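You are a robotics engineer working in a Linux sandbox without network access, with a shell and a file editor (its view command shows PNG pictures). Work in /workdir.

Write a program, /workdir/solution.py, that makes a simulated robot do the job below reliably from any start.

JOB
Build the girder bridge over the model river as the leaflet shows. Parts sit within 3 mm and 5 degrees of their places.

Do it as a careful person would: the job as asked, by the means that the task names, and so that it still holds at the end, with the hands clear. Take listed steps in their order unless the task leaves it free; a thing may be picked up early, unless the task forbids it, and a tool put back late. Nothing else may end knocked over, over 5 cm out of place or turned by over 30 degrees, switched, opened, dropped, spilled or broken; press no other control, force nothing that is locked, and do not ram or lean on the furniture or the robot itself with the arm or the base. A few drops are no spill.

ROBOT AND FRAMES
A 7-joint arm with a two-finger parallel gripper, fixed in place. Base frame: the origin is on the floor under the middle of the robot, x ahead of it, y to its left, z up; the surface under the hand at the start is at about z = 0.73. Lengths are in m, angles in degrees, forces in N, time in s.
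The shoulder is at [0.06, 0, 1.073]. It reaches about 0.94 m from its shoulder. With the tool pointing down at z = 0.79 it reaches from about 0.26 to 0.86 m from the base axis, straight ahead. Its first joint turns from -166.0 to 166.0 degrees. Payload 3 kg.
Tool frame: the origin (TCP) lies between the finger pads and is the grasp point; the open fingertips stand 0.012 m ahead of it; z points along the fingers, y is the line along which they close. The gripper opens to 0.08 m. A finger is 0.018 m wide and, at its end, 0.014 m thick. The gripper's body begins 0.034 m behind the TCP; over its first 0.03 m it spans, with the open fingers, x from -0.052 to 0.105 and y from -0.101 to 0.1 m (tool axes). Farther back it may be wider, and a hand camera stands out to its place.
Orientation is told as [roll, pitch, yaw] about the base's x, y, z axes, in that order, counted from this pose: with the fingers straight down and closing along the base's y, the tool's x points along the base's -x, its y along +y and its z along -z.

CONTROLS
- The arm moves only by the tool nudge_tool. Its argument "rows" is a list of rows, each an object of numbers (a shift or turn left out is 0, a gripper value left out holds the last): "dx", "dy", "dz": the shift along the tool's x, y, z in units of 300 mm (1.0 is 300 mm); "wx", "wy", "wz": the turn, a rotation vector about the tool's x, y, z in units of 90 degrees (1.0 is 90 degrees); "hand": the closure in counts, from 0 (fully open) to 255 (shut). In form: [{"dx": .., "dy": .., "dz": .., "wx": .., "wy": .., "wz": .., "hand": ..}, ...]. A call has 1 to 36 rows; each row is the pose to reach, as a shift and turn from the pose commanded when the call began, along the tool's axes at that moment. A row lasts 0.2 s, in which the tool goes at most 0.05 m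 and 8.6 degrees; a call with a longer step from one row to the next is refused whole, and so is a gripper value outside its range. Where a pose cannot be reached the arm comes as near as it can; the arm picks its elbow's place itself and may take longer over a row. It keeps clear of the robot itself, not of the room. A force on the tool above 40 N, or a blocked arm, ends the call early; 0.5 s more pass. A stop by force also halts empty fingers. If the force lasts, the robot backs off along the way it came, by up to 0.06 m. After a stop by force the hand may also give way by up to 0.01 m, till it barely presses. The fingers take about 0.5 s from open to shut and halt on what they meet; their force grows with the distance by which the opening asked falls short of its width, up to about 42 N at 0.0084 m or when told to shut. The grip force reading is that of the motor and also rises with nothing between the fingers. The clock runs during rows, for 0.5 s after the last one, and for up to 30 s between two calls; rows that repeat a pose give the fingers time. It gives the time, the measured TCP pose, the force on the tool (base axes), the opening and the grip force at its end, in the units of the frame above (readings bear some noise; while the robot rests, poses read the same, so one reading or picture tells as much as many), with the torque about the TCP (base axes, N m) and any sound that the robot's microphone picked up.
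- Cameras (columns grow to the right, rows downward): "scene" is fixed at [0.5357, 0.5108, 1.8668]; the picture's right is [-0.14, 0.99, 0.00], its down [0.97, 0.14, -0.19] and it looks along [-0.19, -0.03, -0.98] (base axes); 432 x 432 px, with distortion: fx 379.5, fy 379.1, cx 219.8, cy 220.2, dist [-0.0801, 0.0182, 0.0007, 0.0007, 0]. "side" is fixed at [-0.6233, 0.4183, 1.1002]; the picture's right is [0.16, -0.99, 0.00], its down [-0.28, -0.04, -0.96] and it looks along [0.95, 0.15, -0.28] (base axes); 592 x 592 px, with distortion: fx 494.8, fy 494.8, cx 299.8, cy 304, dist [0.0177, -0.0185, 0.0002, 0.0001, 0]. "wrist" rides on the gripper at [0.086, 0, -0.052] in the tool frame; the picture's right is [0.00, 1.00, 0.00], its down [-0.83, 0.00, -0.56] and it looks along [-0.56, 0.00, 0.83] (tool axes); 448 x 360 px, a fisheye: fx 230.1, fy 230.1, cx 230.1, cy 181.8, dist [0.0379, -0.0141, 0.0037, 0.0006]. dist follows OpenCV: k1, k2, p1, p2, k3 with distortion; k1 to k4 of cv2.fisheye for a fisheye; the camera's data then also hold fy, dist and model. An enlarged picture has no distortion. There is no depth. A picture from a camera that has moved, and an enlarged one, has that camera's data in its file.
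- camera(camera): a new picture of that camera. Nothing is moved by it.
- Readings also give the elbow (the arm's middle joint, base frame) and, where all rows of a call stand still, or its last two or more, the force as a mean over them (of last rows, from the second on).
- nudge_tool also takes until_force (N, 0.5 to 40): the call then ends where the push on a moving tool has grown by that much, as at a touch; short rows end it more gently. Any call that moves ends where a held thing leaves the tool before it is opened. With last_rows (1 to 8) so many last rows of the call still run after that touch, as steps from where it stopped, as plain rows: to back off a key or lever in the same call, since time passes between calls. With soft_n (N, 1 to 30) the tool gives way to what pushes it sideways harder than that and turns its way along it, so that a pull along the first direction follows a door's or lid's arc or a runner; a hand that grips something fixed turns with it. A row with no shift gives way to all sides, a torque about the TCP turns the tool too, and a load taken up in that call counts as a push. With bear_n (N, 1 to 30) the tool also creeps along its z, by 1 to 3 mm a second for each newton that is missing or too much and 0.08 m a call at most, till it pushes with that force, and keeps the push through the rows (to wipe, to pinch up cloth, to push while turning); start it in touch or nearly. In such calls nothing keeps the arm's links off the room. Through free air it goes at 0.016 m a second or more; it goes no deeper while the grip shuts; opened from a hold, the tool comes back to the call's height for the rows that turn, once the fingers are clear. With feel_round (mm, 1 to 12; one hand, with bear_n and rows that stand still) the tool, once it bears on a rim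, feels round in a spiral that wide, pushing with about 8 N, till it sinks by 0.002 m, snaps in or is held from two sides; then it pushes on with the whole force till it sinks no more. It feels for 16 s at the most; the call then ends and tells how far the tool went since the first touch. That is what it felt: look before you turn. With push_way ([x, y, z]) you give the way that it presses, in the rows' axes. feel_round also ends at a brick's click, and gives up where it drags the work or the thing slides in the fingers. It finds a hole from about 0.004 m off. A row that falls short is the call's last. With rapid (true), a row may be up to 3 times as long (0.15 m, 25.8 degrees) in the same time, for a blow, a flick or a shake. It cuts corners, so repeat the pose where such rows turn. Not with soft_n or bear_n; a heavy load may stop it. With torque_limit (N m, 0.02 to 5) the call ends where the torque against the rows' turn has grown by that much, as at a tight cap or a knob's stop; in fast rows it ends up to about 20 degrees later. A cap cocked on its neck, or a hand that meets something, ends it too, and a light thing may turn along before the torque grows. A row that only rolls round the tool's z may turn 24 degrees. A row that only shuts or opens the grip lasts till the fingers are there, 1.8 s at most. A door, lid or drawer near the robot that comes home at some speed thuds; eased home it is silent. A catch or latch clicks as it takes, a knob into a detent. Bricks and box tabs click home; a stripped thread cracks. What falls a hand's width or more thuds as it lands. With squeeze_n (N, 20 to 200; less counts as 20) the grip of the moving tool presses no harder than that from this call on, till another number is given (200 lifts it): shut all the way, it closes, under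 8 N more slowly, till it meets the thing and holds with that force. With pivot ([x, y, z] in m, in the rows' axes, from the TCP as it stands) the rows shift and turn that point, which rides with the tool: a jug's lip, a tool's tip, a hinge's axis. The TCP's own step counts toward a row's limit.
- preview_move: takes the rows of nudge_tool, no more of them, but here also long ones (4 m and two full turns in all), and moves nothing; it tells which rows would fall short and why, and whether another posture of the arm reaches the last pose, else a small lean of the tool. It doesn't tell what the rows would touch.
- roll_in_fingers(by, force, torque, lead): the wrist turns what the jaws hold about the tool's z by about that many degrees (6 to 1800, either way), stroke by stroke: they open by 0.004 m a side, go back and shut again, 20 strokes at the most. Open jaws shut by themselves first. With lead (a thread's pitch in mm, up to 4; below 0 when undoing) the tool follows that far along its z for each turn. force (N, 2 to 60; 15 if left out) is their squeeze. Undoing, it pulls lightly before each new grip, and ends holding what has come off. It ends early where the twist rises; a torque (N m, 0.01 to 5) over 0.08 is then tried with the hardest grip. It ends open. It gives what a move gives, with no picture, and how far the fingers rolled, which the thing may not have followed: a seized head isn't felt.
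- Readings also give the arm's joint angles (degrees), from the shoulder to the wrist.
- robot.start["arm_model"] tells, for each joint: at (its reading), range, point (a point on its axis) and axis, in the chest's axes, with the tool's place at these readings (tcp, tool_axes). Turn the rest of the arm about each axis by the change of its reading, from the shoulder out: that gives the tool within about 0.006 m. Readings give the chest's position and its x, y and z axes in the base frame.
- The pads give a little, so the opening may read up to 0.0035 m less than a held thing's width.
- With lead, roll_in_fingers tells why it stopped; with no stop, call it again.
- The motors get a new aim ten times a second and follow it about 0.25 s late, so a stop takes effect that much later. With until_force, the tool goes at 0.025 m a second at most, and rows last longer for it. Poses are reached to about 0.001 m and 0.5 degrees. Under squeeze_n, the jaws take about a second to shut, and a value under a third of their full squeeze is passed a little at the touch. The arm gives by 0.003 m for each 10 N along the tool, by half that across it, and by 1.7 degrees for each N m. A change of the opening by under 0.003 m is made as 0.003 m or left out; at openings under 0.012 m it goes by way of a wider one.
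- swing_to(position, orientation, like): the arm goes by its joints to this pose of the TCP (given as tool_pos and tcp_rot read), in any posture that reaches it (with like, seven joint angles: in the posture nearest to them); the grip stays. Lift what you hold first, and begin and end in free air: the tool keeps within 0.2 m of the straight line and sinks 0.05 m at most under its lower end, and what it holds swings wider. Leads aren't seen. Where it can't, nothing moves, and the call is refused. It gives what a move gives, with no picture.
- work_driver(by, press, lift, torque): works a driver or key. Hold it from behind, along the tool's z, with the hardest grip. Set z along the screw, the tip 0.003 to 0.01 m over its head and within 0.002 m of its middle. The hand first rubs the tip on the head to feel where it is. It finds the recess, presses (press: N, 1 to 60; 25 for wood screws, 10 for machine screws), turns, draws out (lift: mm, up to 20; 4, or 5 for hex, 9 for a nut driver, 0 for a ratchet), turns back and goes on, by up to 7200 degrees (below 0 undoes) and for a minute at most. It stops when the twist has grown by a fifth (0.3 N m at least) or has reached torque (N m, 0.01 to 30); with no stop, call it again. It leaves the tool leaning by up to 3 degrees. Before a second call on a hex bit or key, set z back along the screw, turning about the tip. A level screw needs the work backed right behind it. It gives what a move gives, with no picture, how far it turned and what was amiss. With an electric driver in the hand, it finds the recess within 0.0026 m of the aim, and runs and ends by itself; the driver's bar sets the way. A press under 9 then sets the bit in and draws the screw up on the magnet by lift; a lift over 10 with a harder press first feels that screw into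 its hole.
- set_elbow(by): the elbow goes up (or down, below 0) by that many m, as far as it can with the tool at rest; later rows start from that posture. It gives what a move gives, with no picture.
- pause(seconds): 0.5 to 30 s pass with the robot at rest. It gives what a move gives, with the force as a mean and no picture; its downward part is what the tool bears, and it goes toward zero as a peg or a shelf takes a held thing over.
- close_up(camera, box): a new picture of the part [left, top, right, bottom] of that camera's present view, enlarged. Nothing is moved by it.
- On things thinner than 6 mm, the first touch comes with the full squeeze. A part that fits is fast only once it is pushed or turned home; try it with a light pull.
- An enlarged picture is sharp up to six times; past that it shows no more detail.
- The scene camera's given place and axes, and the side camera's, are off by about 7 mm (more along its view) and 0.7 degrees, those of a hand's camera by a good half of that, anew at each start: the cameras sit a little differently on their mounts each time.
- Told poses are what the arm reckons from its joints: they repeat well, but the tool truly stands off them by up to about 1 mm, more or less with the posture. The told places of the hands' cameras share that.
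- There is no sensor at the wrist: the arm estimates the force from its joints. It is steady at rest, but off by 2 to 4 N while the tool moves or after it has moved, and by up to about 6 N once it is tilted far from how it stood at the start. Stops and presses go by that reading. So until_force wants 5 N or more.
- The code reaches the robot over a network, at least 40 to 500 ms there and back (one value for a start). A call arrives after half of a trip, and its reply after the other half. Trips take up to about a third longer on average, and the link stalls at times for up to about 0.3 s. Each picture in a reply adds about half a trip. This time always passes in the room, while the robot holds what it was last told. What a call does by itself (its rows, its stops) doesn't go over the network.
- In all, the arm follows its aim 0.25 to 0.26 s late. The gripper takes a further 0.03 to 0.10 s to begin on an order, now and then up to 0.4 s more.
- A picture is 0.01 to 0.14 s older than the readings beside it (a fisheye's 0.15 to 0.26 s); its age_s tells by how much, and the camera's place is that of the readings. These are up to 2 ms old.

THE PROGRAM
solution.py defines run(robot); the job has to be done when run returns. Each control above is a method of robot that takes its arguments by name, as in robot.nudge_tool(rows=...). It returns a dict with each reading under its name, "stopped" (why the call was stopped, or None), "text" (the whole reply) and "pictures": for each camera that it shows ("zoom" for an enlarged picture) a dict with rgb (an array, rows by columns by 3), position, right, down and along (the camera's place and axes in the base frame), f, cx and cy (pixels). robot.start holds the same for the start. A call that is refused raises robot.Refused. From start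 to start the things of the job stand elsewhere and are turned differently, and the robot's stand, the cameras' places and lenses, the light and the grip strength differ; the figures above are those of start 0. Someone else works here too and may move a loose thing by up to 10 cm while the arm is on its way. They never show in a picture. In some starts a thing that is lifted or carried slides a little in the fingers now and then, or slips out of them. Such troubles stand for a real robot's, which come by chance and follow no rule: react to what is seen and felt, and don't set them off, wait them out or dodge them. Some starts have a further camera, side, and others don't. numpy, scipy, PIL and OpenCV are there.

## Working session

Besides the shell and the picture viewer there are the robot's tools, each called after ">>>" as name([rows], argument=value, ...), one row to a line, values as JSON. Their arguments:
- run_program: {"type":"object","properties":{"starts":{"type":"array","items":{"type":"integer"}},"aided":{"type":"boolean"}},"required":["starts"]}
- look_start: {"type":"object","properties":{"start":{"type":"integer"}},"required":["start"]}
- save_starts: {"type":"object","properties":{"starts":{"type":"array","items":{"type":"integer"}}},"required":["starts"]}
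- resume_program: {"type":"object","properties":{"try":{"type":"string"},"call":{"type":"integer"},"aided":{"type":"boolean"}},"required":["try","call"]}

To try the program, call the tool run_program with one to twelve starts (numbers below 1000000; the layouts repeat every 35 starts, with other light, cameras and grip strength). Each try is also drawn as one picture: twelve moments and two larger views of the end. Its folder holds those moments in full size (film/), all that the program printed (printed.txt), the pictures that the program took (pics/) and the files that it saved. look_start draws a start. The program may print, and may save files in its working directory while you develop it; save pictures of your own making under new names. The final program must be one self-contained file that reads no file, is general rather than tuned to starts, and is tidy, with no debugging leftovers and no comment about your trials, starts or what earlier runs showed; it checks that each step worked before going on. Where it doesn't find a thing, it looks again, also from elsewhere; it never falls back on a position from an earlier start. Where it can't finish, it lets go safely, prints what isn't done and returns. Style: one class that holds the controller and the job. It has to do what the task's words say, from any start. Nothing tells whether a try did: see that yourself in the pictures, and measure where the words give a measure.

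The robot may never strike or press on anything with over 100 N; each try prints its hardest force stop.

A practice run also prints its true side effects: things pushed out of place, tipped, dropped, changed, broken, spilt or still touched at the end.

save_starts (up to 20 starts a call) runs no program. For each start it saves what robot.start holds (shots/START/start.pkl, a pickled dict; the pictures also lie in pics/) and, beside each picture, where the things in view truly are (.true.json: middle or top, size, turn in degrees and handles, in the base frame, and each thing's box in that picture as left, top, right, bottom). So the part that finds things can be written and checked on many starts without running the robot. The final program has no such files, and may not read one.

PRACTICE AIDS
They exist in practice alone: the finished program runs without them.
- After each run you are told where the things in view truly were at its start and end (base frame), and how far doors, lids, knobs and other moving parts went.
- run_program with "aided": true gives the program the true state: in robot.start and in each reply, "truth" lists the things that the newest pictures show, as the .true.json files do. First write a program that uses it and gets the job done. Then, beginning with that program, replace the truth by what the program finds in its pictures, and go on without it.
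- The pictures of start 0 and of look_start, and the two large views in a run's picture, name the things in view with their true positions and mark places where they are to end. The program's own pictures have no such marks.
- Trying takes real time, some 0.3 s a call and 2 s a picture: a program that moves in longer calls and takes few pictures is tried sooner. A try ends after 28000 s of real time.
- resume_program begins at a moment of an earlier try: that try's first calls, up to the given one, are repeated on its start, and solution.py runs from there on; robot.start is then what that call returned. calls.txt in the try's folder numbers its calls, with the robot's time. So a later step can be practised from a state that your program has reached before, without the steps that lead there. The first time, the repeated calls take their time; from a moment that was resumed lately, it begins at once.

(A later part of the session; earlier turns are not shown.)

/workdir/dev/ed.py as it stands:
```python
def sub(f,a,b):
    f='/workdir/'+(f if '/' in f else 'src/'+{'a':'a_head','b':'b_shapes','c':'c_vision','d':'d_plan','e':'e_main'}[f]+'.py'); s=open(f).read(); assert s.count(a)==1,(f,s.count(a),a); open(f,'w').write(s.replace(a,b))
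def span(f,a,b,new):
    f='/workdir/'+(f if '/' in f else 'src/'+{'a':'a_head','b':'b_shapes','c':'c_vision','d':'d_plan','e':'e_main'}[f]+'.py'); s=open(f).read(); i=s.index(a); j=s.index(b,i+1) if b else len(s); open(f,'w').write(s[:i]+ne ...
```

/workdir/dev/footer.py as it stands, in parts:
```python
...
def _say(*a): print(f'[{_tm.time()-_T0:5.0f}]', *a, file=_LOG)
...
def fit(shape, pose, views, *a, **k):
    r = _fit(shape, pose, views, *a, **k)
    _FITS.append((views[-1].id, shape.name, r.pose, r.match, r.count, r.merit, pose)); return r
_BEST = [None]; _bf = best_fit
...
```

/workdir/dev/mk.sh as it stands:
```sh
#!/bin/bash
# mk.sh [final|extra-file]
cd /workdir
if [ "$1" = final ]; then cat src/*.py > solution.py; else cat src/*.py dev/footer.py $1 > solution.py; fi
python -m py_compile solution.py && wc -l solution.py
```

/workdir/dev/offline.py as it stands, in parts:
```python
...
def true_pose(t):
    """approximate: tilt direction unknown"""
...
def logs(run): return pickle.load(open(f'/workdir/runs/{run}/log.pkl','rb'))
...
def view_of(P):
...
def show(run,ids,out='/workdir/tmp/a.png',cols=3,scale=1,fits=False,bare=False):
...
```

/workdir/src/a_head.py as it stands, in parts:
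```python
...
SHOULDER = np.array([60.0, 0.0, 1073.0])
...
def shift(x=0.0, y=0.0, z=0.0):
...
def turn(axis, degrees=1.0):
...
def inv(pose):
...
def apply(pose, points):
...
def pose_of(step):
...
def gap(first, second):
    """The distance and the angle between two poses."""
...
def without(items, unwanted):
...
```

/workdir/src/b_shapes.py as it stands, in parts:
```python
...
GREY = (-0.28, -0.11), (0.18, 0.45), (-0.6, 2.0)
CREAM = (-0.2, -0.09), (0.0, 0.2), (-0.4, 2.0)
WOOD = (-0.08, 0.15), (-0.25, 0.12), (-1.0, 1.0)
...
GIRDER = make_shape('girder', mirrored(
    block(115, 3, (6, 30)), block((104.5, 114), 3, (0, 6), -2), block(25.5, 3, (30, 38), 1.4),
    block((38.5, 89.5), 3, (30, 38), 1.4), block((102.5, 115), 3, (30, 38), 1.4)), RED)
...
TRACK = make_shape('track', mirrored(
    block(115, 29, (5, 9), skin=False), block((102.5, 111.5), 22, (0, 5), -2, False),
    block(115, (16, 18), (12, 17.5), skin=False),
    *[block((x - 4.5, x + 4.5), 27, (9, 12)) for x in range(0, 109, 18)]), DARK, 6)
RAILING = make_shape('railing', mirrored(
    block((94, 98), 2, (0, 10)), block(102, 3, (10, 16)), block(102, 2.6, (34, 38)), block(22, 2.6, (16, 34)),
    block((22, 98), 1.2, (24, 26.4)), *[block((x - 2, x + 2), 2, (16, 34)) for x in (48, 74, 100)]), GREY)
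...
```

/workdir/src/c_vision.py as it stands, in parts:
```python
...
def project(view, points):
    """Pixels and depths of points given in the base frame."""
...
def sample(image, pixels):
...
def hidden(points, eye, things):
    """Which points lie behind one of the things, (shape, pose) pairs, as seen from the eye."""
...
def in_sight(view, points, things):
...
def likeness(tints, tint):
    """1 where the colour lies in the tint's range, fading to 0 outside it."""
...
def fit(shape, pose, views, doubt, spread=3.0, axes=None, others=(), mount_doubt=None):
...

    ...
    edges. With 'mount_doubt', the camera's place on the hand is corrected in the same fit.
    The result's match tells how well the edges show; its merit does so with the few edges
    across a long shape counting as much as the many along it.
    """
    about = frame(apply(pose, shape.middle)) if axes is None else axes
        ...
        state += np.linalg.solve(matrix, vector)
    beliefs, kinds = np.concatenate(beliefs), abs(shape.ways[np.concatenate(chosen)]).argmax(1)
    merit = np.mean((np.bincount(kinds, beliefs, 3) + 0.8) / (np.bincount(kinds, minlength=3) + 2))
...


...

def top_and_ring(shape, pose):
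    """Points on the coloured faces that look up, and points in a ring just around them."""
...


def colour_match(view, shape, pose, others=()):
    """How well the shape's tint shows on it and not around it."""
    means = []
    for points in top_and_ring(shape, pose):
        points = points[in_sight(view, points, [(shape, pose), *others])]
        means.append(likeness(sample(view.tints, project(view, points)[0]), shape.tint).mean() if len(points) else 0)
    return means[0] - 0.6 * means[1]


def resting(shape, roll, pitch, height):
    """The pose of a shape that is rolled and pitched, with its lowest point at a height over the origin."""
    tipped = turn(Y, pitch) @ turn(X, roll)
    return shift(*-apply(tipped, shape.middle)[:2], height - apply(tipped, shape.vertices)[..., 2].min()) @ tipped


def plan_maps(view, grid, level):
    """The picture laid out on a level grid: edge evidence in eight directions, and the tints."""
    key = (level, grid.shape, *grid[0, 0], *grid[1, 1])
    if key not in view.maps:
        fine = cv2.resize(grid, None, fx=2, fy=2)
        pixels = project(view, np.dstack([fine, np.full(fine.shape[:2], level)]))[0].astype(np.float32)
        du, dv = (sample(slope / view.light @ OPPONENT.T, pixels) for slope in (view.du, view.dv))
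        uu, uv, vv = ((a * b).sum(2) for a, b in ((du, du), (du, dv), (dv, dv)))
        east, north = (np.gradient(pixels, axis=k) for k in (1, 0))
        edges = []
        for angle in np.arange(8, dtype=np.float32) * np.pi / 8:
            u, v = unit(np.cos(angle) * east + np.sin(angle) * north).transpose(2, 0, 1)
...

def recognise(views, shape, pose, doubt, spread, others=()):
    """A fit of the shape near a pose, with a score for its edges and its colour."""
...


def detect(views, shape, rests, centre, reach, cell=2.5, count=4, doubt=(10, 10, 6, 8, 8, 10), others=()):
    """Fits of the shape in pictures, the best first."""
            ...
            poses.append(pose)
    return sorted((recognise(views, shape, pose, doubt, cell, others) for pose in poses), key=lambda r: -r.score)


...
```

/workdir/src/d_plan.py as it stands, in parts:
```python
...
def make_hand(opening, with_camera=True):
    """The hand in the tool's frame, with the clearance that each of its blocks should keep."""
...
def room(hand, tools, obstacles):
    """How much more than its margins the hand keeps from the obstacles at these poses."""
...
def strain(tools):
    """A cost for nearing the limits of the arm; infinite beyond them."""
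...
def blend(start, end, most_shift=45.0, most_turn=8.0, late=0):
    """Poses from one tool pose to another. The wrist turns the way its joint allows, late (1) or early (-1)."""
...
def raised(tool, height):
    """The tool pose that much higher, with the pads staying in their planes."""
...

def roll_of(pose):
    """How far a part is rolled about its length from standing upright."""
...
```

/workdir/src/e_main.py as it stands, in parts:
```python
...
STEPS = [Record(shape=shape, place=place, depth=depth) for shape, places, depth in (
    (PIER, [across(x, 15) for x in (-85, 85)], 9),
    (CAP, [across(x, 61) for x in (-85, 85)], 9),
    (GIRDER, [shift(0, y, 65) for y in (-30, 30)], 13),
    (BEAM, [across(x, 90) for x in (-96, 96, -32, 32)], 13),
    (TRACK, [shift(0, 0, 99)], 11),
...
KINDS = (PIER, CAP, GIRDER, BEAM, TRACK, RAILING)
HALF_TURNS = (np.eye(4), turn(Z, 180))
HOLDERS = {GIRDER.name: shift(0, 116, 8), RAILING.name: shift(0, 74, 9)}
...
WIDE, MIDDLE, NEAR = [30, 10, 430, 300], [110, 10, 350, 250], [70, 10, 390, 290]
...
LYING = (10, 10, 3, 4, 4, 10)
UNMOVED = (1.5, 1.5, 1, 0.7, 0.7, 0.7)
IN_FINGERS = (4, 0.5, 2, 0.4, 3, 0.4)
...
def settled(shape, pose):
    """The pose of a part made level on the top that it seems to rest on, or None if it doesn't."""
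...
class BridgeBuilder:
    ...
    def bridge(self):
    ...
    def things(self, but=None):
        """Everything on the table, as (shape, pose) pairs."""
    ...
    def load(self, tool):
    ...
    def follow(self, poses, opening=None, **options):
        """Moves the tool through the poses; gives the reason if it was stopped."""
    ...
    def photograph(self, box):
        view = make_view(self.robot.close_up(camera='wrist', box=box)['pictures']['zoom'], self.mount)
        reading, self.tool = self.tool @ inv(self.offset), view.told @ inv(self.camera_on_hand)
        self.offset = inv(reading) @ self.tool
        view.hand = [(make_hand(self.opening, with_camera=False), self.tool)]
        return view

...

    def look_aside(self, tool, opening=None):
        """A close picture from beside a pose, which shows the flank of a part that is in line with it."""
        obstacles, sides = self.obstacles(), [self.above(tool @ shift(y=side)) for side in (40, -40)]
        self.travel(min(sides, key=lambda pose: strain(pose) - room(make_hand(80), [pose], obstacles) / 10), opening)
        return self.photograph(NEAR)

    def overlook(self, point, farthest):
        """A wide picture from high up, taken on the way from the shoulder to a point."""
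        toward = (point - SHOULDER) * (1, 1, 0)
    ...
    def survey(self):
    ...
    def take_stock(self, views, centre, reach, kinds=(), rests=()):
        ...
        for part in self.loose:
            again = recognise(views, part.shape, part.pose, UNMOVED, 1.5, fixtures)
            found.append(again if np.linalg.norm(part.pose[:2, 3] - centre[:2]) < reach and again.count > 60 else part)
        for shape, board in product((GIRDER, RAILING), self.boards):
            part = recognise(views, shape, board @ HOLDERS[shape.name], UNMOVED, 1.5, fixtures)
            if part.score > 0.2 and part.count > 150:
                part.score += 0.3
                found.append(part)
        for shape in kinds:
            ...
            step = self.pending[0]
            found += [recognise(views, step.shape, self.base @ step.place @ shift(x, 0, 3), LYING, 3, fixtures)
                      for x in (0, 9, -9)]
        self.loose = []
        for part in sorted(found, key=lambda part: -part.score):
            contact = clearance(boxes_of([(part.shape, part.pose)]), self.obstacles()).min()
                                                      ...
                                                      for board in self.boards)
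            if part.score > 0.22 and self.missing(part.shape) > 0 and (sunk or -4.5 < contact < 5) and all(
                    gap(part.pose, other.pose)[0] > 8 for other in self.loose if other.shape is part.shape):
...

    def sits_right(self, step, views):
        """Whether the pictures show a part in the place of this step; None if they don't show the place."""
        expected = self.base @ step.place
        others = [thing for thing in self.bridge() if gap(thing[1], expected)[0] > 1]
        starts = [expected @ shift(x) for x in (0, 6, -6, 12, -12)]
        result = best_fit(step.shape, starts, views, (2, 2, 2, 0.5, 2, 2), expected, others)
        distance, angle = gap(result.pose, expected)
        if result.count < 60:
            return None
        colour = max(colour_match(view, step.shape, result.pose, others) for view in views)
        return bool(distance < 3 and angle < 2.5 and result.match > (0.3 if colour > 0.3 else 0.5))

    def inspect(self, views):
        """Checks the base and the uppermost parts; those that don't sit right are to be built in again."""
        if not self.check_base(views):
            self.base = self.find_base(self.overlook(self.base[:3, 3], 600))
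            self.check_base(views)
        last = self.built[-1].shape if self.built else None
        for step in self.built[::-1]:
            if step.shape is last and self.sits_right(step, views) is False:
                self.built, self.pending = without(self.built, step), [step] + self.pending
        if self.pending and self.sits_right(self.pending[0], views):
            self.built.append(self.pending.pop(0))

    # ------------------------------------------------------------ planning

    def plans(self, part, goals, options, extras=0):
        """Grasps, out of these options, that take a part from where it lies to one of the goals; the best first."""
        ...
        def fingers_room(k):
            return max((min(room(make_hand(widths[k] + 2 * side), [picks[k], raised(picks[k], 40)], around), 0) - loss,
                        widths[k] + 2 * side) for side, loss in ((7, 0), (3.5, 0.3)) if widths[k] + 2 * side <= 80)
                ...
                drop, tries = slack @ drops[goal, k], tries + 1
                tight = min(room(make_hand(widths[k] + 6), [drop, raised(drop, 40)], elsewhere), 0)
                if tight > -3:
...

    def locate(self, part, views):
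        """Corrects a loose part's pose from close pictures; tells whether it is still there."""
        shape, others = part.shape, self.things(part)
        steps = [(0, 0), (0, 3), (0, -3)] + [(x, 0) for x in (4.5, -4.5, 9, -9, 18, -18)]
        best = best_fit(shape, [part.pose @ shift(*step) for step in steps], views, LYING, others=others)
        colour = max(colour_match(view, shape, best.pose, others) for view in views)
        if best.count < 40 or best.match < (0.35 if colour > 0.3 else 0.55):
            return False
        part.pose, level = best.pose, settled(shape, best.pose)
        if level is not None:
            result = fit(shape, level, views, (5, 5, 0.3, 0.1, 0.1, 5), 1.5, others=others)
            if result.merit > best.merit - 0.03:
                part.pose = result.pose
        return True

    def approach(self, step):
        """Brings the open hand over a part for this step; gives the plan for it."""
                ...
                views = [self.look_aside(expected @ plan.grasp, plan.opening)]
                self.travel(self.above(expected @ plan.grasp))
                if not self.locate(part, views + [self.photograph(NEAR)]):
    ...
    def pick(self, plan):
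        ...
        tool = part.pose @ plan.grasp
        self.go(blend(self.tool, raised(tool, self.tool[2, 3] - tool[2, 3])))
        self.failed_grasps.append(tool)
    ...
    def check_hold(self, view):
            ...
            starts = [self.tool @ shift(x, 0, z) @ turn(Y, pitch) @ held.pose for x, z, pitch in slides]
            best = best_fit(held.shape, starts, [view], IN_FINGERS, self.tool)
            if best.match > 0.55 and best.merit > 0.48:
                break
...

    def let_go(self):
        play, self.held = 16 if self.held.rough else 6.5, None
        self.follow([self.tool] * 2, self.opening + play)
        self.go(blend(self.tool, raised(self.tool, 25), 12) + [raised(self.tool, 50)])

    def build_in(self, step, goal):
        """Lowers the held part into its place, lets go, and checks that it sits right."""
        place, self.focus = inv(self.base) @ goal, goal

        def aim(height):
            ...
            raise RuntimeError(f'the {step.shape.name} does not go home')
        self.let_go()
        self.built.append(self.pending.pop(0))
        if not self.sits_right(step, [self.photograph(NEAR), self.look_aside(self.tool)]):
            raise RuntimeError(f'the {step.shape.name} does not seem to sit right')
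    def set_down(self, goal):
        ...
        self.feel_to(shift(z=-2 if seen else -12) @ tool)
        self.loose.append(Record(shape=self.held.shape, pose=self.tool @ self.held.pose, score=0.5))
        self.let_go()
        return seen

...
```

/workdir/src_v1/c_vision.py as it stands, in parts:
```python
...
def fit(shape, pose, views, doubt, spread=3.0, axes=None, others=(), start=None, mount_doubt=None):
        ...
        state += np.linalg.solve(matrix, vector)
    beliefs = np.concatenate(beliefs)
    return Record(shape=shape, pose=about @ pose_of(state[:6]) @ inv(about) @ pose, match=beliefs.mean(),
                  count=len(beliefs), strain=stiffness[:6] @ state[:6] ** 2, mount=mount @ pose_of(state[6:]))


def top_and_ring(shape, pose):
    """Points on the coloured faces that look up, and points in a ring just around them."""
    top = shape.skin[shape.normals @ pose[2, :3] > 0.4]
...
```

```bash
cd /workdir && cat > tmp/s5.py <<'E'
import sys; sys.path.insert(0,'/workdir/dev')
from offline import *
rows=[]
for d in sorted(glob.glob('/workdir/runs/01[45]*/log.pkl')):
    run=d.split('/')[-2]
    try: P,_=logs(run)
    except Exception as e: continue
    for i,p in enumerate(P[:14]):
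        if p['where'] not in('look','look_twice') or i<5: continue
        v=view_of(p)
        for t in p['truth']:
            if t['name']=='pier cap':
                sh,q=true_pose(t); r=fit(sh,q,[v],LYING,2)
                top,ring=top_and_ring(sh,r.pose); ok=in_sight(v,top,[(sh,r.pose)])
                if ok.sum()<10: continue
                a=sample(v.tints,project(v,top[ok])[0][None])[0]; b=sample(v.tints,project(v,ring)[0][None])[0]
                rows.append((run[4:],i,np.median(a,0),np.median(b,0),likeness(a,sh.tint).mean(),likeness(b,sh.tint).mean(),r.match))
for r in rows[::2]: print(*r[:4],*np.round(r[4:],2))
E
python tmp/s5.py
```

```text
start101 5 [-0.15  0.15  0.32] [-0.03  0.04  0.05] 0.99 0.32 0.64
start101 8 [-0.15  0.12  0.44] [-0.03 -0.03  0.19] 0.97 0.35 0.69
start72 5 [-0.11  0.14  0.31] [-0.01  0.02  0.  ] 0.91 0.16 0.44
start72 8 [-0.14  0.12  0.42] [ 0.01 -0.04 -0.04] 1.0 0.07 0.62
start78 5 [-0.12  0.14  0.29] [-0.05  0.03  0.18] 0.98 0.53 0.59
start78 8 [-0.16  0.15  0.5 ] [-0.   -0.    0.04] 0.95 0.18 0.65
start78 12 [-0.17  0.16  0.61] [-0.01  0.02  0.11] 0.97 0.31 0.56
start80 5 [-0.12  0.15  0.3 ] [-0.03  0.01  0.13] 0.99 0.38 0.58
start80 8 [-0.13  0.09  0.33] [ 0.07 -0.12 -0.57] 0.95 0.03 0.66
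start82 5 [-0.12  0.13  0.29] [-0.02 -0.01 -0.04] 1.0 0.2 0.55
start82 8 [-0.15  0.11  0.49] [-0.03 -0.02  0.19] 0.95 0.36 0.64
start91 5 [-0.13  0.17  0.34] [-0.06  0.05  0.24] 0.97 0.56 0.51
start91 8 [-0.15  0.11  0.44] [ 0.03 -0.06  0.04] 1.0 0.02 0.68
start108 5 [-0.16  0.12  0.39] [ 0.03 -0.01 -0.23] 0.92 0.16 0.7
start108 8 [-0.16  0.08  0.46] [ 0.03 -0.07 -0.17] 0.95 0.07 0.75
start109 5 [-0.14  0.14  0.35] [-0.04  0.01  0.17] 1.0 0.48 0.51
start109 8 [-0.15  0.1   0.49] [-0.01 -0.04  0.18] 0.95 0.23 0.64
start112 5 [-0.16  0.15  0.3 ] [-0.02 -0.    0.08] 0.92 0.27 0.63
start112 8 [-0.14  0.11  0.37] [ 0.04 -0.07 -0.26] 0.99 0.07 0.65
start114 5 [-0.12  0.17  0.3 ] [-0.01 -0.    0.01] 0.99 0.16 0.5
start114 8 [-0.15  0.14  0.44] [-0.05 -0.01  0.23] 0.94 0.48 0.62
start116 6 [-0.12  0.17  0.29] [0.   0.   0.01] 0.97 0.23 0.54
start116 9 [-0.15  0.11  0.48] [-0.03 -0.04  0.25] 0.89 0.38 0.58
start119 5 [-0.12  0.13  0.31] [ 0.04 -0.01 -0.22] 0.95 0.2 0.6
start119 8 [-0.16  0.11  0.47] [-0.04 -0.01  0.21] 0.96 0.37 0.66
```

```bash
cd /workdir && cp -r src src_v2 && python - <<'E'
import sys; sys.path.insert(0,'dev')
from ed import *
sub('b',"CREAM = (-0.2, -0.09), (0.0, 0.2), (-0.4, 2.0)","CREAM = (-0.2, -0.11), (0.07, 0.21), (-0.4, 2.0)")
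# scoring
sub('c','''    The result's match tells how well the edges show; its merit does so with the few edges
    across a long shape counting as much as the many along it.
''','''    The result's match tells how well its edges show on average, and its support how much
    more they show in sum than edges would by chance.
''')
span('c',"    beliefs, kinds = np.concatenate","def top_and_ring",'''    beliefs = np.concatenate(beliefs)
    return Record(shape=shape, pose=about @ pose_of(state[:6]) @ inv(about) @ pose, count=len(beliefs),
                  match=beliefs.sum() / (len(beliefs) + 1), support=(beliefs - 0.25).sum() / len(shape.points),
                  mount=mount @ pose_of(state[6:]))


''')
span('c',"def colour_match(","def resting(",'''def colour_match(view, shape, pose, others=()):
    """How well the shape's tint shows on it and not around it, where no other thing accounts for it."""
    eye, alike, means = view.camera[:3, 3], [thing for thing in others if thing[0].tint is shape.tint], []
    for points in top_and_ring(shape, pose):
        points = points[in_sight(view, points, [(shape, pose), *others])]
        weights = 1 - 0.8 * hidden(3 * points - 2 * eye, eye, alike)
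        tints = sample(view.tints, project(view, points)[0]) if len(points) else np.zeros((0, 3))
        means.append(weights @ likeness(tints, shape.tint) / max(len(points), 1))
    return means[0] - 0.6 * means[1]


def best_fit(shape, starts, views, doubt, spreads=(2,), axes=None, others=()):
    """The best of the fits from several starts, of which the first is the expected pose.

    Its score tells how well its edges and its colour show; its merit, by which rival fits
    are ranked, also counts how many edges it accounts for.
    """
    results = [fit(shape, start, views, doubt, spread, axes, others) for start, spread in product(starts, spreads)]
    for result in results:
        result.colour = np.mean([colour_match(view, shape, result.pose, others) for view in views])
        result.score = result.match * result.colour
        result.merit = result.support / len(views) * (0.3 + max(result.colour, 0))
    return max(results, key=lambda result: result.merit * (1 - 0.008 * sum(gap(result.pose, starts[0]))))


''')
span('c',"def recognise(","def detect(","")
sub('c',"    return sorted((recognise(views, shape, pose, doubt, cell, others) for pose in poses), key=lambda r: -r.score)",
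"""    results = [best_fit(shape, [pose], views, doubt, (0.6 * cell, 1.6 * cell), others=others) for pose in poses]
    return sorted(results, key=lambda result: -result.merit)""")
sub('e',"recognise(views, part.shape, part.pose, UNMOVED, 1.5, fixtures)","best_fit(part.shape, [part.pose], views, UNMOVED, others=fixtures)")
sub('e',"recognise(views, shape, board @ HOLDERS[shape.name], UNMOVED, 1.5, fixtures)","best_fit(shape, [board @ HOLDERS[shape.name]], views, UNMOVED, others=fixtures)")
sub('e',"""                part.score += 0.3
""","""                part.score, part.merit = part.score + 0.3, part.merit + 0.05
""")
sub('e',"""            found += [recognise(views, step.shape, self.base @ step.place @ shift(x, 0, 3), LYING, 3, fixtures)
                      for x in (0, 9, -9)]
""","""            starts = [self.base @ step.place @ shift(x, 0, 3) for x in (0, 9, -9, 18, -18)]
            found.append(best_fit(step.shape, starts, views, LYING, (2, 5), others=fixtures))
""")
sub('e',"sorted(found, key=lambda part: -part.score)","sorted(found, key=lambda part: -part.merit)")
sub('e',"part.score > 0.22 and self.missing","part.score > 0.26 and self.missing")
span('e',"    def sits_right(","    # ------------------------------------------------------------ planning",'''    def sits_right(self, step, views):
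        """Whether the pictures show a part in the place of this step; None if they don't show the place."""
        expected = self.base @ step.place
        others = [thing for thing in self.bridge() if gap(thing[1], expected)[0] > 1]
        steps = [(0, 0, 0), (0, 0, 4)] + [(x, 0, 2) for x in (6, -6, 12, -12, 18, -18)]
        result = best_fit(step.shape, [expected @ shift(*step) for step in steps], views, (2, 2, 2, 2, 2, 2),
                          axes=expected, others=others)
        if result.count < 60:
            return None
        errors = apply(result.pose, step.shape.vertices) - apply(expected, step.shape.vertices)
        return bool(np.linalg.norm(errors, axis=2).max() < 4.2 and np.linalg.norm(errors.mean((0, 1))) < 2.8
                    and result.match > (0.3 if result.colour > 0.3 else 0.5))

    def inspect(self, views):
        """Checks the base and the parts that nothing covers; those that don't sit right are to be built in again."""
        if not self.check_base(views):
            self.base = self.find_base(self.overlook(self.base[:3, 3], 600))
            self.check_base(views)
        uppermost = max((KINDS.index(step.shape) for step in self.built), default=0)
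        for step in self.built:
            if (step.shape is KINDS[uppermost] or step.shape is TRACK) and self.sits_right(step, views) is False:
                self.built = without(self.built, step)
        self.pending = [step for step in STEPS if all(step is not done for done in self.built)]
        if self.pending and self.sits_right(self.pending[0], views):
            self.built.append(self.pending.pop(0))

''')
sub('b',"KINDS","KINDS") if False else None
sub('e',"uppermost = max((KINDS.index(step.shape) for step in self.built), default=0)","uppermost = max(self.built, key=lambda step: step.place[2, 3], default=None)")
sub('e',"step.shape is KINDS[uppermost]","step.shape is uppermost.shape")
# approach along the fingers, oblique views
sub('d',"def roll_of(pose):",'''def backed(tool, distance):
    """The tool pose drawn back along the fingers."""
    return tool @ shift(z=-distance)


def roll_of(pose):''')
span('e',"    def look_aside(","    def overlook(",'''    def look_aside(self, tool, opening=None):
        """A close picture of the place of a grasp, from an angle that shows the flank of the part."""
        obstacles, hand = self.obstacles(), make_hand(80)
        sides = [self.above(backed(tool @ turn(X, angle), 85)) for angle in (28, -28)]
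        self.travel(min(sides, key=lambda pose: strain(pose) - room(hand, [pose], obstacles) / 10), opening)
        return self.photograph(NEAR)

''')
sub('e',"[picks[k], raised(picks[k], 40)], around)","[picks[k], backed(picks[k], 30)], around)")
sub('e',"[drop, raised(drop, 40)], elsewhere)","[drop, backed(drop, 30)], elsewhere)")
span('e',"    def locate(","    def approach(",'''    def locate(self, part, views):
        """Corrects a loose part's pose from close pictures; tells whether it is still there."""
        shape, others = part.shape, self.things(part)
        steps = [(0, 0), (0, 3), (0, -3)] + [(x, 0) for x in (4.5, -4.5, 9, -9, 18, -18)]
        best = best_fit(shape, [part.pose @ shift(*step) for step in steps], views, LYING, others=others)
        if best.count < 100 or best.match < (0.35 if best.colour > 0.3 else 0.55):
            return False
        part.pose, level = best.pose, settled(shape, best.pose)
        if level is not None:
            result = fit(shape, level, views, (5, 5, 0.3, 0.1, 0.1, 5), 1.5, others=others)
            if result.support > 0.9 * best.support:
                part.pose = result.pose
        return True

''')
sub('e',"self.travel(self.above(expected @ plan.grasp))","self.travel(self.above(backed(expected @ plan.grasp, 55)))")
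sub('e',"self.go(blend(self.tool, raised(tool, self.tool[2, 3] - tool[2, 3])))","self.go(blend(self.tool, backed(tool, 45)))")
span('e',"    def let_go(","    def build_in(",'''    def let_go(self):
        """Opens the fingers as wide as there is room for, and draws them back."""
        obstacles, self.held, away = self.obstacles(), None, backed(self.tool, 55)
        openings = [min(round(self.opening) + play, 80) for play in (7, 12, 20)]
        opening = max(openings, key=lambda width: min(room(make_hand(width), [self.tool], obstacles), 0) + width / 50)
        self.follow([self.tool] * 2, opening)
        self.go(blend(self.tool, away, 14))

''')
sub('e','''        self.loose.append(Record(shape=self.held.shape, pose=self.tool @ self.held.pose, score=0.5))
        self.let_go()
''','''        part = Record(shape=self.held.shape, pose=self.tool @ self.held.pose, score=0.5, merit=0.1)
        self.let_go()
        self.loose.append(part)
''')
sub('e','''        self.let_go()
        self.built.append(self.pending.pop(0))
        if not self.sits_right(step, [self.photograph(NEAR), self.look_aside(self.tool)]):''','''        tool = self.tool
        self.let_go()
        self.built.append(self.pending.pop(0))
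        if not self.sits_right(step, [self.photograph(NEAR), self.look_aside(tool)]):''')
sub('e',"best = best_fit(held.shape, starts, [view], IN_FINGERS, self.tool)\n            if best.match > 0.55 and best.merit > 0.48:","best = best_fit(held.shape, starts, [view], IN_FINGERS, axes=self.tool)\n            if best.match > 0.5:")
sub('dev/footer.py',"r.match, r.count, r.merit, pose)); return r","r.match, r.count, r.support, pose)); return r")
E
cat > dev/exp_hold.py <<'E'

def _DEV(b):
    b.survey(); data=[]
    def shots(tag, shape, grasp):
        boxes=[NEAR,[55,10,405,360],[165,110,295,240],[165,0,295,130],[185,270,275,360]]
        end=apply(b.tool@b.held.pose, np.array([shape.high[0]*np.sign(b.held.pose[0,0]),0,38]))
        ids=[]
        for box in boxes: b.photograph(box); ids.append(len(_PICS)-1)
        data.append(dict(tag=tag,name=shape.name,grasp=grasp,hold=b.held.pose.copy(),ids=ids)); _pk.dump(data,open('data.pkl','wb'))
    for shape,step,options in ((RAILING,STEPS[-1],[(28,0),(42,0),(56,0),(14,-12),(28,-12)]),(GIRDER,STEPS[4],[(0,0),(14,-12),(56,0)])):
        part=min((p for p in b.loose if p.shape is shape),key=lambda p:np.linalg.norm(p.pose[:3,3]-SHOULDER))
        for off,pitch in options:
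            try:
                half=min(HALF_TURNS,key=lambda h:strain(part.pose@h@shift(off,0,30)@turn(X,180)))
                grasp=half@shift(off,0,30)@turn(X,180)@turn(Y,pitch); plan=Record(part=part,grasp=grasp,width=5.5,rough=False)
                views=[b.look_aside(part.pose@grasp,20)]; b.travel(b.above(backed(part.pose@grasp,55)))
                b.locate(part,views+[b.photograph(NEAR)]); b.pick(plan); origin=b.tool.copy()
                shots('pick',shape,(off,pitch))
                goal=min((b.base@step.place@h@inv(b.held.pose) for h in HALF_TURNS),key=strain)
                b.travel(goal); shots('base',shape,(off,pitch))
                b.travel(origin); b.go(blend(b.tool,origin)); b.feel_to(raised(origin,-21.5)); b.let_go(); b.loose.append(part)
            except RuntimeError as e:
                _say('trouble',e); b.recover(); break
    # a girder laid flat, then taken up again
    part=min((p for p in b.loose if p.shape is GIRDER),key=lambda p:np.linalg.norm(p.pose[:3,3]-SHOULDER))
E
dev/mk.sh dev/exp_hold.py; grep -n "recognise\|merit" src/*.py dev/footer.py | cut -c1-150
```

```text
1451 solution.py
src/b_shapes.py:91:    """A solid that can also be recognised: by its edges and by its tint."""
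src/c_vision.py:177:    Its score tells how well its edges and its colour show; its merit, by which rival fits
src/c_vision.py:184:        result.merit = result.support / len(views) * (0.3 + max(result.colour, 0))
src/c_vision.py:185:    return max(results, key=lambda result: result.merit * (1 - 0.008 * sum(gap(result.pose, starts[0]))))
src/c_vision.py:259:    return sorted(results, key=lambda result: -result.merit)
src/e_main.py:321:                part.score, part.merit = part.score + 0.3, part.merit + 0.05
src/e_main.py:331:        for part in sorted(found, key=lambda part: -part.merit):
src/e_main.py:607:        part = Record(shape=self.held.shape, pose=self.tool @ self.held.pose, score=0.5, merit=0.1)
dev/footer.py:43:    r = _bf(shape, starts, *a, **k); _BEST[0] = (0, shape.name, r.pose, r.match, r.count, r.merit, starts[0]); return r
```

>>> run_program(starts=[109,116,119], aided=true)

```text
start 109: the program ran to its end; ended at 292 s after 222 calls; force stops 0; side effects: none; picture: runs/016_start109/film.png
truly, at the start (base frame, m): river base middle [0.451, 0.407, 0.742], turned -106.0 degrees; stone pier middle [0.163, 0.738, 0.765], turned 53.0 degrees; pier cap middle [0.043, 0.665, 0.746], turned -15.0 degrees; plate girder middle [0.262, 0.757, 0.757], turned -50.0 degrees; cross beam middle [0.196, 0.603, 0.748], turned 82.0 degrees; cross beam middle [0.198, 0.463, 0.74], turned -81.0 degrees; bridge railing middle [0.23, 0.73, 0.758], turned -50.0 degrees; stone pier middle [0.64, 0.061, 0.765], turned -49.0 degrees; pier cap middle [0.595, 0.114, 0.746], turned -49.0 degrees; plate girder middle [0.738, 0.275, 0.757], turned -49.0 degrees; cross beam middle [0.554, 0.161, 0.748], turned -49.0 degrees; cross beam middle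 [0.492, 0.17, 0.748], turned 134.0 degrees; bridge railing middle [0.706, 0.248, 0.758], turned -49.0 degrees; track deck middle [0.657, 0.205, 0.747], turned -49.0 degrees; bridge parts board middle [0.173, 0.683, 0.743], turned -50.0 degrees
truly, at the end (base frame, m): river base middle [0.451, 0.407, 0.742], turned -106.0 degrees; stone pier middle [0.163, 0.738, 0.765], turned 53.0 degrees; pier cap middle [0.043, 0.665, 0.746], turned -15.0 degrees; plate girder middle [0.262, 0.757, 0.757], turned -50.0 degrees; cross beam middle [0.196, 0.603, 0.748], turned 82.0 degrees; cross beam middle [0.198, 0.463, 0.74], turned -81.0 degrees; bridge railing middle [0.23, 0.73, 0.758], turned -50.0 degrees; stone pier middle [0.641, 0.062, 0.765], turned -49.0 degrees; pier cap middle [0.595, 0.114, 0.746], turned -49.0 degrees; plate girder middle [0.737, 0.277, 0.757], turned -49.0 degrees; cross beam middle [0.554, 0.161, 0.748], turned -49.0 degrees; cross beam middle [0.493, 0.17, 0.748], turned 134.0 degrees; bridge railing middle [0.707, 0.249, 0.758], turned -49.0 degrees; track deck middle [0.657, 0.206, 0.747], turned -49.0 degrees; bridge deck board middle [0.651, 0.2, 0.743], turned -49.0 degrees; bridge leaflet middle [0.742, 0.633, 0.863], turned -56.0 degrees

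start 116: the program ran to its end; ended at 201 s after 142 calls; force stops 0; side effects: none; picture: runs/016_start116/film.png
truly, at the start (base frame, m): river base middle [0.437, 0.302, 0.742], turned -122.0 degrees; stone pier middle [0.057, 0.533, 0.765], turned -139.0 degrees; pier cap middle [0.113, 0.696, 0.746], turned 65.0 degrees; plate girder middle [0.283, 0.681, 0.757], turned -49.0 degrees; cross beam middle [0.306, 0.541, 0.748], turned -127.0 degrees; cross beam middle [0.165, 0.445, 0.748], turned 16.0 degrees; bridge railing middle [0.252, 0.654, 0.758], turned -49.0 degrees; stone pier middle [0.677, -0.025, 0.764], turned 25.0 degrees; pier cap middle [0.592, 0.041, 0.746], turned -40.0 degrees; plate girder middle [0.707, 0.224, 0.757], turned -40.0 degrees; cross beam middle [0.544, 0.081, 0.748], turned -40.0 degrees; cross beam middle [0.504, 0.115, 0.748], turned -40.0 degrees; bridge railing middle [0.68, 0.192, 0.758], turned -40.0 degrees; track deck middle [0.638, 0.142, 0.747], turned -40.0 degrees; bridge parts board middle [0.196, 0.605, 0.743], turned -49.0 degrees
truly, at the end (base frame, m): river base middle [0.437, 0.302, 0.742], turned -122.0 degrees; stone pier middle [0.057, 0.533, 0.765], turned -139.0 degrees; pier cap middle [0.113, 0.696, 0.746], turned 65.0 degrees; plate girder middle [0.283, 0.681, 0.757], turned -49.0 degrees; cross beam middle [0.306, 0.541, 0.748], turned -127.0 degrees; cross beam middle [0.165, 0.445, 0.748], turned 16.0 degrees; bridge railing middle [0.252, 0.654, 0.758], turned -49.0 degrees; stone pier middle [0.679, -0.024, 0.764], turned 23.0 degrees; pier cap middle [0.594, 0.042, 0.746], turned -40.0 degrees; plate girder middle [0.709, 0.226, 0.757], turned -39.0 degrees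; cross beam middle [0.545, 0.083, 0.748], turned -40.0 degrees; cross beam middle [0.505, 0.116, 0.748], turned -40.0 degrees; bridge railing middle [0.674, 0.186, 0.75], turned -40.0 degrees; track deck middle [0.64, 0.143, 0.747], turned -40.0 degrees; bridge deck board middle [0.634, 0.137, 0.743], turned -40.0 degrees; bridge leaflet middle [0.705, 0.527, 0.863], turned -35.0 degrees

start 119: the program ran to its end; ended at 282 s after 220 calls; force stops 0; side effects: none; picture: runs/016_start119/film.png
truly, at the start (base frame, m): river base middle [0.445, 0.448, 0.742], turned 52.0 degrees; stone pier middle [0.104, 0.812, 0.765], turned 38.0 degrees; pier cap middle [0.056, 0.605, 0.746], turned -160.0 degrees; plate girder middle [0.243, 0.808, 0.757], turned -47.0 degrees; cross beam middle [0.02, 0.734, 0.748], turned -27.0 degrees; cross beam middle [0.236, 0.652, 0.748], turned -18.0 degrees; bridge railing middle [0.213, 0.779, 0.758], turned -47.0 degrees; stone pier middle [0.594, 0.095, 0.765], turned 25.0 degrees; pier cap middle [0.559, 0.165, 0.746], turned -53.0 degrees; plate girder middle [0.712, 0.318, 0.757], turned -53.0 degrees; cross beam middle [0.482, 0.185, 0.748], turned 149.0 degrees; cross beam middle [0.485, 0.298, 0.748], turned -44.0 degrees; bridge railing middle [0.678, 0.292, 0.758], turned -53.0 degrees; track deck middle [0.697, 0.149, 0.743], turned -50.0 degrees; bridge parts board middle [0.159, 0.729, 0.743], turned -47.0 degrees
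truly, at the end (base frame, m): river base middle [0.445, 0.448, 0.742], turned 52.0 degrees; stone pier middle [0.104, 0.812, 0.765], turned 38.0 degrees; pier cap middle [0.056, 0.605, 0.746], turned -160.0 degrees; plate girder middle [0.243, 0.808, 0.757], turned -47.0 degrees; cross beam middle [0.02, 0.734, 0.748], turned -27.0 degrees; cross beam middle [0.236, 0.652, 0.748], turned -18.0 degrees; bridge railing middle [0.213, 0.779, 0.758], turned -47.0 degrees; stone pier middle [0.594, 0.095, 0.765], turned 25.0 degrees; pier cap middle [0.559, 0.165, 0.746], turned -53.0 degrees; plate girder middle [0.712, 0.317, 0.757], turned -52.0 degrees; cross beam middle [0.482, 0.185, 0.748], turned 149.0 degrees; cross beam middle [0.485, 0.298, 0.748], turned -44.0 degrees; bridge railing middle [0.676, 0.289, 0.763], turned -51.0 degrees; track deck middle [0.697, 0.149, 0.743], turned -50.0 degrees; bridge deck board middle [0.62, 0.247, 0.743], turned -53.0 degrees; bridge leaflet middle [0.712, 0.666, 0.863], turned -64.0 degrees
```

```bash
cd /workdir && for r in 109 116 119; do echo $r; grep -v "nudge\| pic \|set_e\|fixed" runs/016_start$r/log.txt | cut -c9-150 | grep -v "loose [pgtrc][iroa][eraoi]" ; done; python - <<'E'
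import sys; sys.path.insert(0,'dev')
from offline import *
D=pickle.load(open('runs/016_start109/data.pkl','rb'))
print([(d['tag'],d['name'],d['grasp']) for d in D])
show('016_start109',[D[1]['ids'][1],D[1]['ids'][2],D[5]['ids'][2],D[9]['ids'][1],D[9]['ids'][2],D[9]['ids'][4]],bare=True)
E
```

```text
109
  mount [4 0 -3.5 -0.4 0.3 -0.1] [451.9 406.7 730.6][0 0 -106.4] m=0.60
  loose cap [597 111.6 739][9.6 0.8 -139.1] 0.51
  locate railing True [0.6 -0.4 0.4 0.7 0.4 0] [707.5 246.5 739.6][0.4 0.2 -49.2] m=0.70/0.22 n=1001
  locate railing True [0 0.1 0.1 0.8 0.2 0.3] [707.5 246.4 739.3][0.8 0.2 -48.8] m=0.66/0.21 n=1045
  locate railing True [-0.9 0.6 0.6 0.4 0.1 -0.4] [707.2 247.3 739.4][0.5 0.2 -49.2] m=0.67/0.21 n=1044
  locate railing True [0 -0.1 0.4 0.6 0.1 -0.1] [707 247.2 739.4][0.7 0.1 -49.3] m=0.66/0.22 n=1049
  locate railing True [0.2 1 0 1 0.1 0.4] [707.8 247.5 739][1.1 0.1 -48.9] m=0.64/0.20 n=1049
  locate girder True [1 0.4 -0.9 -0.1 0 0] [740 274.5 738.8][1.2 0 -49.1] m=0.64/0.34 n=925
  locate girder True [-0.6 -0.1 0.2 0.4 0 0.1] [739.3 274.6 738.8][0.5 0 -49.1] m=0.63/0.31 n=906
  locate girder True [-0.5 -0.2 0.6 1.2 -0.2 -0.1] [738.6 274.8 739.3][1.2 -0.2 -49.2] m=0.63/0.29 n=854
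end
116
  mount [-2.8 0.7 -5.2 -0.2 0.2 -0.2] [437 301.2 730.4][0 0 58.4] m=0.68
  loose cap [592.6 40.4 738.9][-1.5 0.3 50.5] 0.51
  loose cap [113.2 696.6 736.2][-3.4 -2.3 155.7] 0.49
  locate railing True [0.8 -1.1 0.5 -0.6 0.6 0] [680.1 190.3 738.9][-0.8 0.2 -39.5] m=0.73/0.25 n=979
  locate railing False [0 -5.2 6.6 -2.7 -0.8 0] [677.1 186.6 745.3][-2.8 -0.7 -39.4] m=0.32/0.02 n=1030
!! pick the fingers did not close on the railing []
trouble the fingers did not close on the railing
== recover 0
== rescan 0
  base [1.7 -0.3 0 0 -0.1 0] m=0.71
  sits_right pier False [7.5 4.3 2.5 6.3 -1.5 -3.1] [385 230.3 747.7][6.2 -1.4 145.2] m=0.40/0.01 n=101
  ?? UNKNOWN railing [0.672, 0.184, 0.75] -40.0 121
  locate girder True [0.9 0.2 0 0.2 -0.1 0] [707.2 224.1 738.5][0.8 -0.4 -39.5] m=0.70/0.38 n=920
  locate girder True [-0.1 0.8 -0.1 0.7 0.3 0.3] [707.6 224.7 738.5][1.4 -0.1 -39.2] m=0.67/0.32 n=892
  locate girder True [-0.1 1.1 -0.4 0.1 0 -0.1] [708.2 225.6 738.1][1.5 -0.1 -39.3] m=0.67/0.33 n=933
end
119
  mount [-1.5 -4.5 0.1 -0.1 -0.6 0.1] [444.5 447.6 729.9][0 0.1 52.3] m=0.69
  loose cap [559.6 163.1 739.8][-3.5 0.2 37.4] 0.53
  loose cap [56.7 604.8 737][9.5 4.4 -69.1] 0.49
  locate railing True [-0.1 -0.2 0.2 0.2 0.4 -0.1] [678 290.9 738.7][-0.3 0.2 -52.5] m=0.67/0.21 n=988
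  locate railing True [0.7 -0.6 1.2 0.1 -0.2 0.1] [678.2 290.1 739.8][0.1 -0.2 -52.3] m=0.68/0.22 n=991
  locate railing True [-0.8 -1.1 4.9 -0.1 3 0.5] [676.7 290.1 744.2][0 3 -51.9] m=0.68/0.22 n=1003
  locate railing True [-0.4 -1.1 -0.7 -0.2 -0.1 0.5] [675.6 289.8 743.5][-0.2 2.9 -51.4] m=0.67/0.22 n=1022
  locate railing True [0.4 -0.6 0.8 0.1 0 0.4] [675.4 289.1 744.2][-0.1 2.9 -51] m=0.68/0.23 n=1041
  locate girder True [0.3 0.2 0.1 0.6 0.1 -0.1] [712 317 738.2][1.3 -0.2 -52.6] m=0.71/0.39 n=925
  locate girder True [0.7 -0.2 0 -3.3 0.1 0] [712.3 316.3 738.1][-2 -0.1 -52.6] m=0.63/0.30 n=900
  locate girder True [0.2 -0.9 0.4 1.1 0 0.1] [711.7 315.6 738.5][-0.9 -0.1 -52.5] m=0.69/0.37 n=941
end
[('pick', 'railing', (28, 0)), ('base', 'railing', (28, 0)), ('pick', 'railing', (42, 0)), ('base', 'railing', (42, 0)), ('pick', 'railing', (56, 0)), ('base', 'railing', (56, 0)), ('pick', 'railing', (14, -12)), ('base', 'railing', (14, -12)), ('pick', 'railing', (28, -12)), ('base', 'railing', (28, -12)), ('pick', 'girder', (0, 0)), ('base', 'girder', (0, 0)), ('pick', 'girder', (14, -12)), ('base', 'girder', (14, -12)), ('pick', 'girder', (56, 0)), ('base', 'girder', (56, 0))]
```

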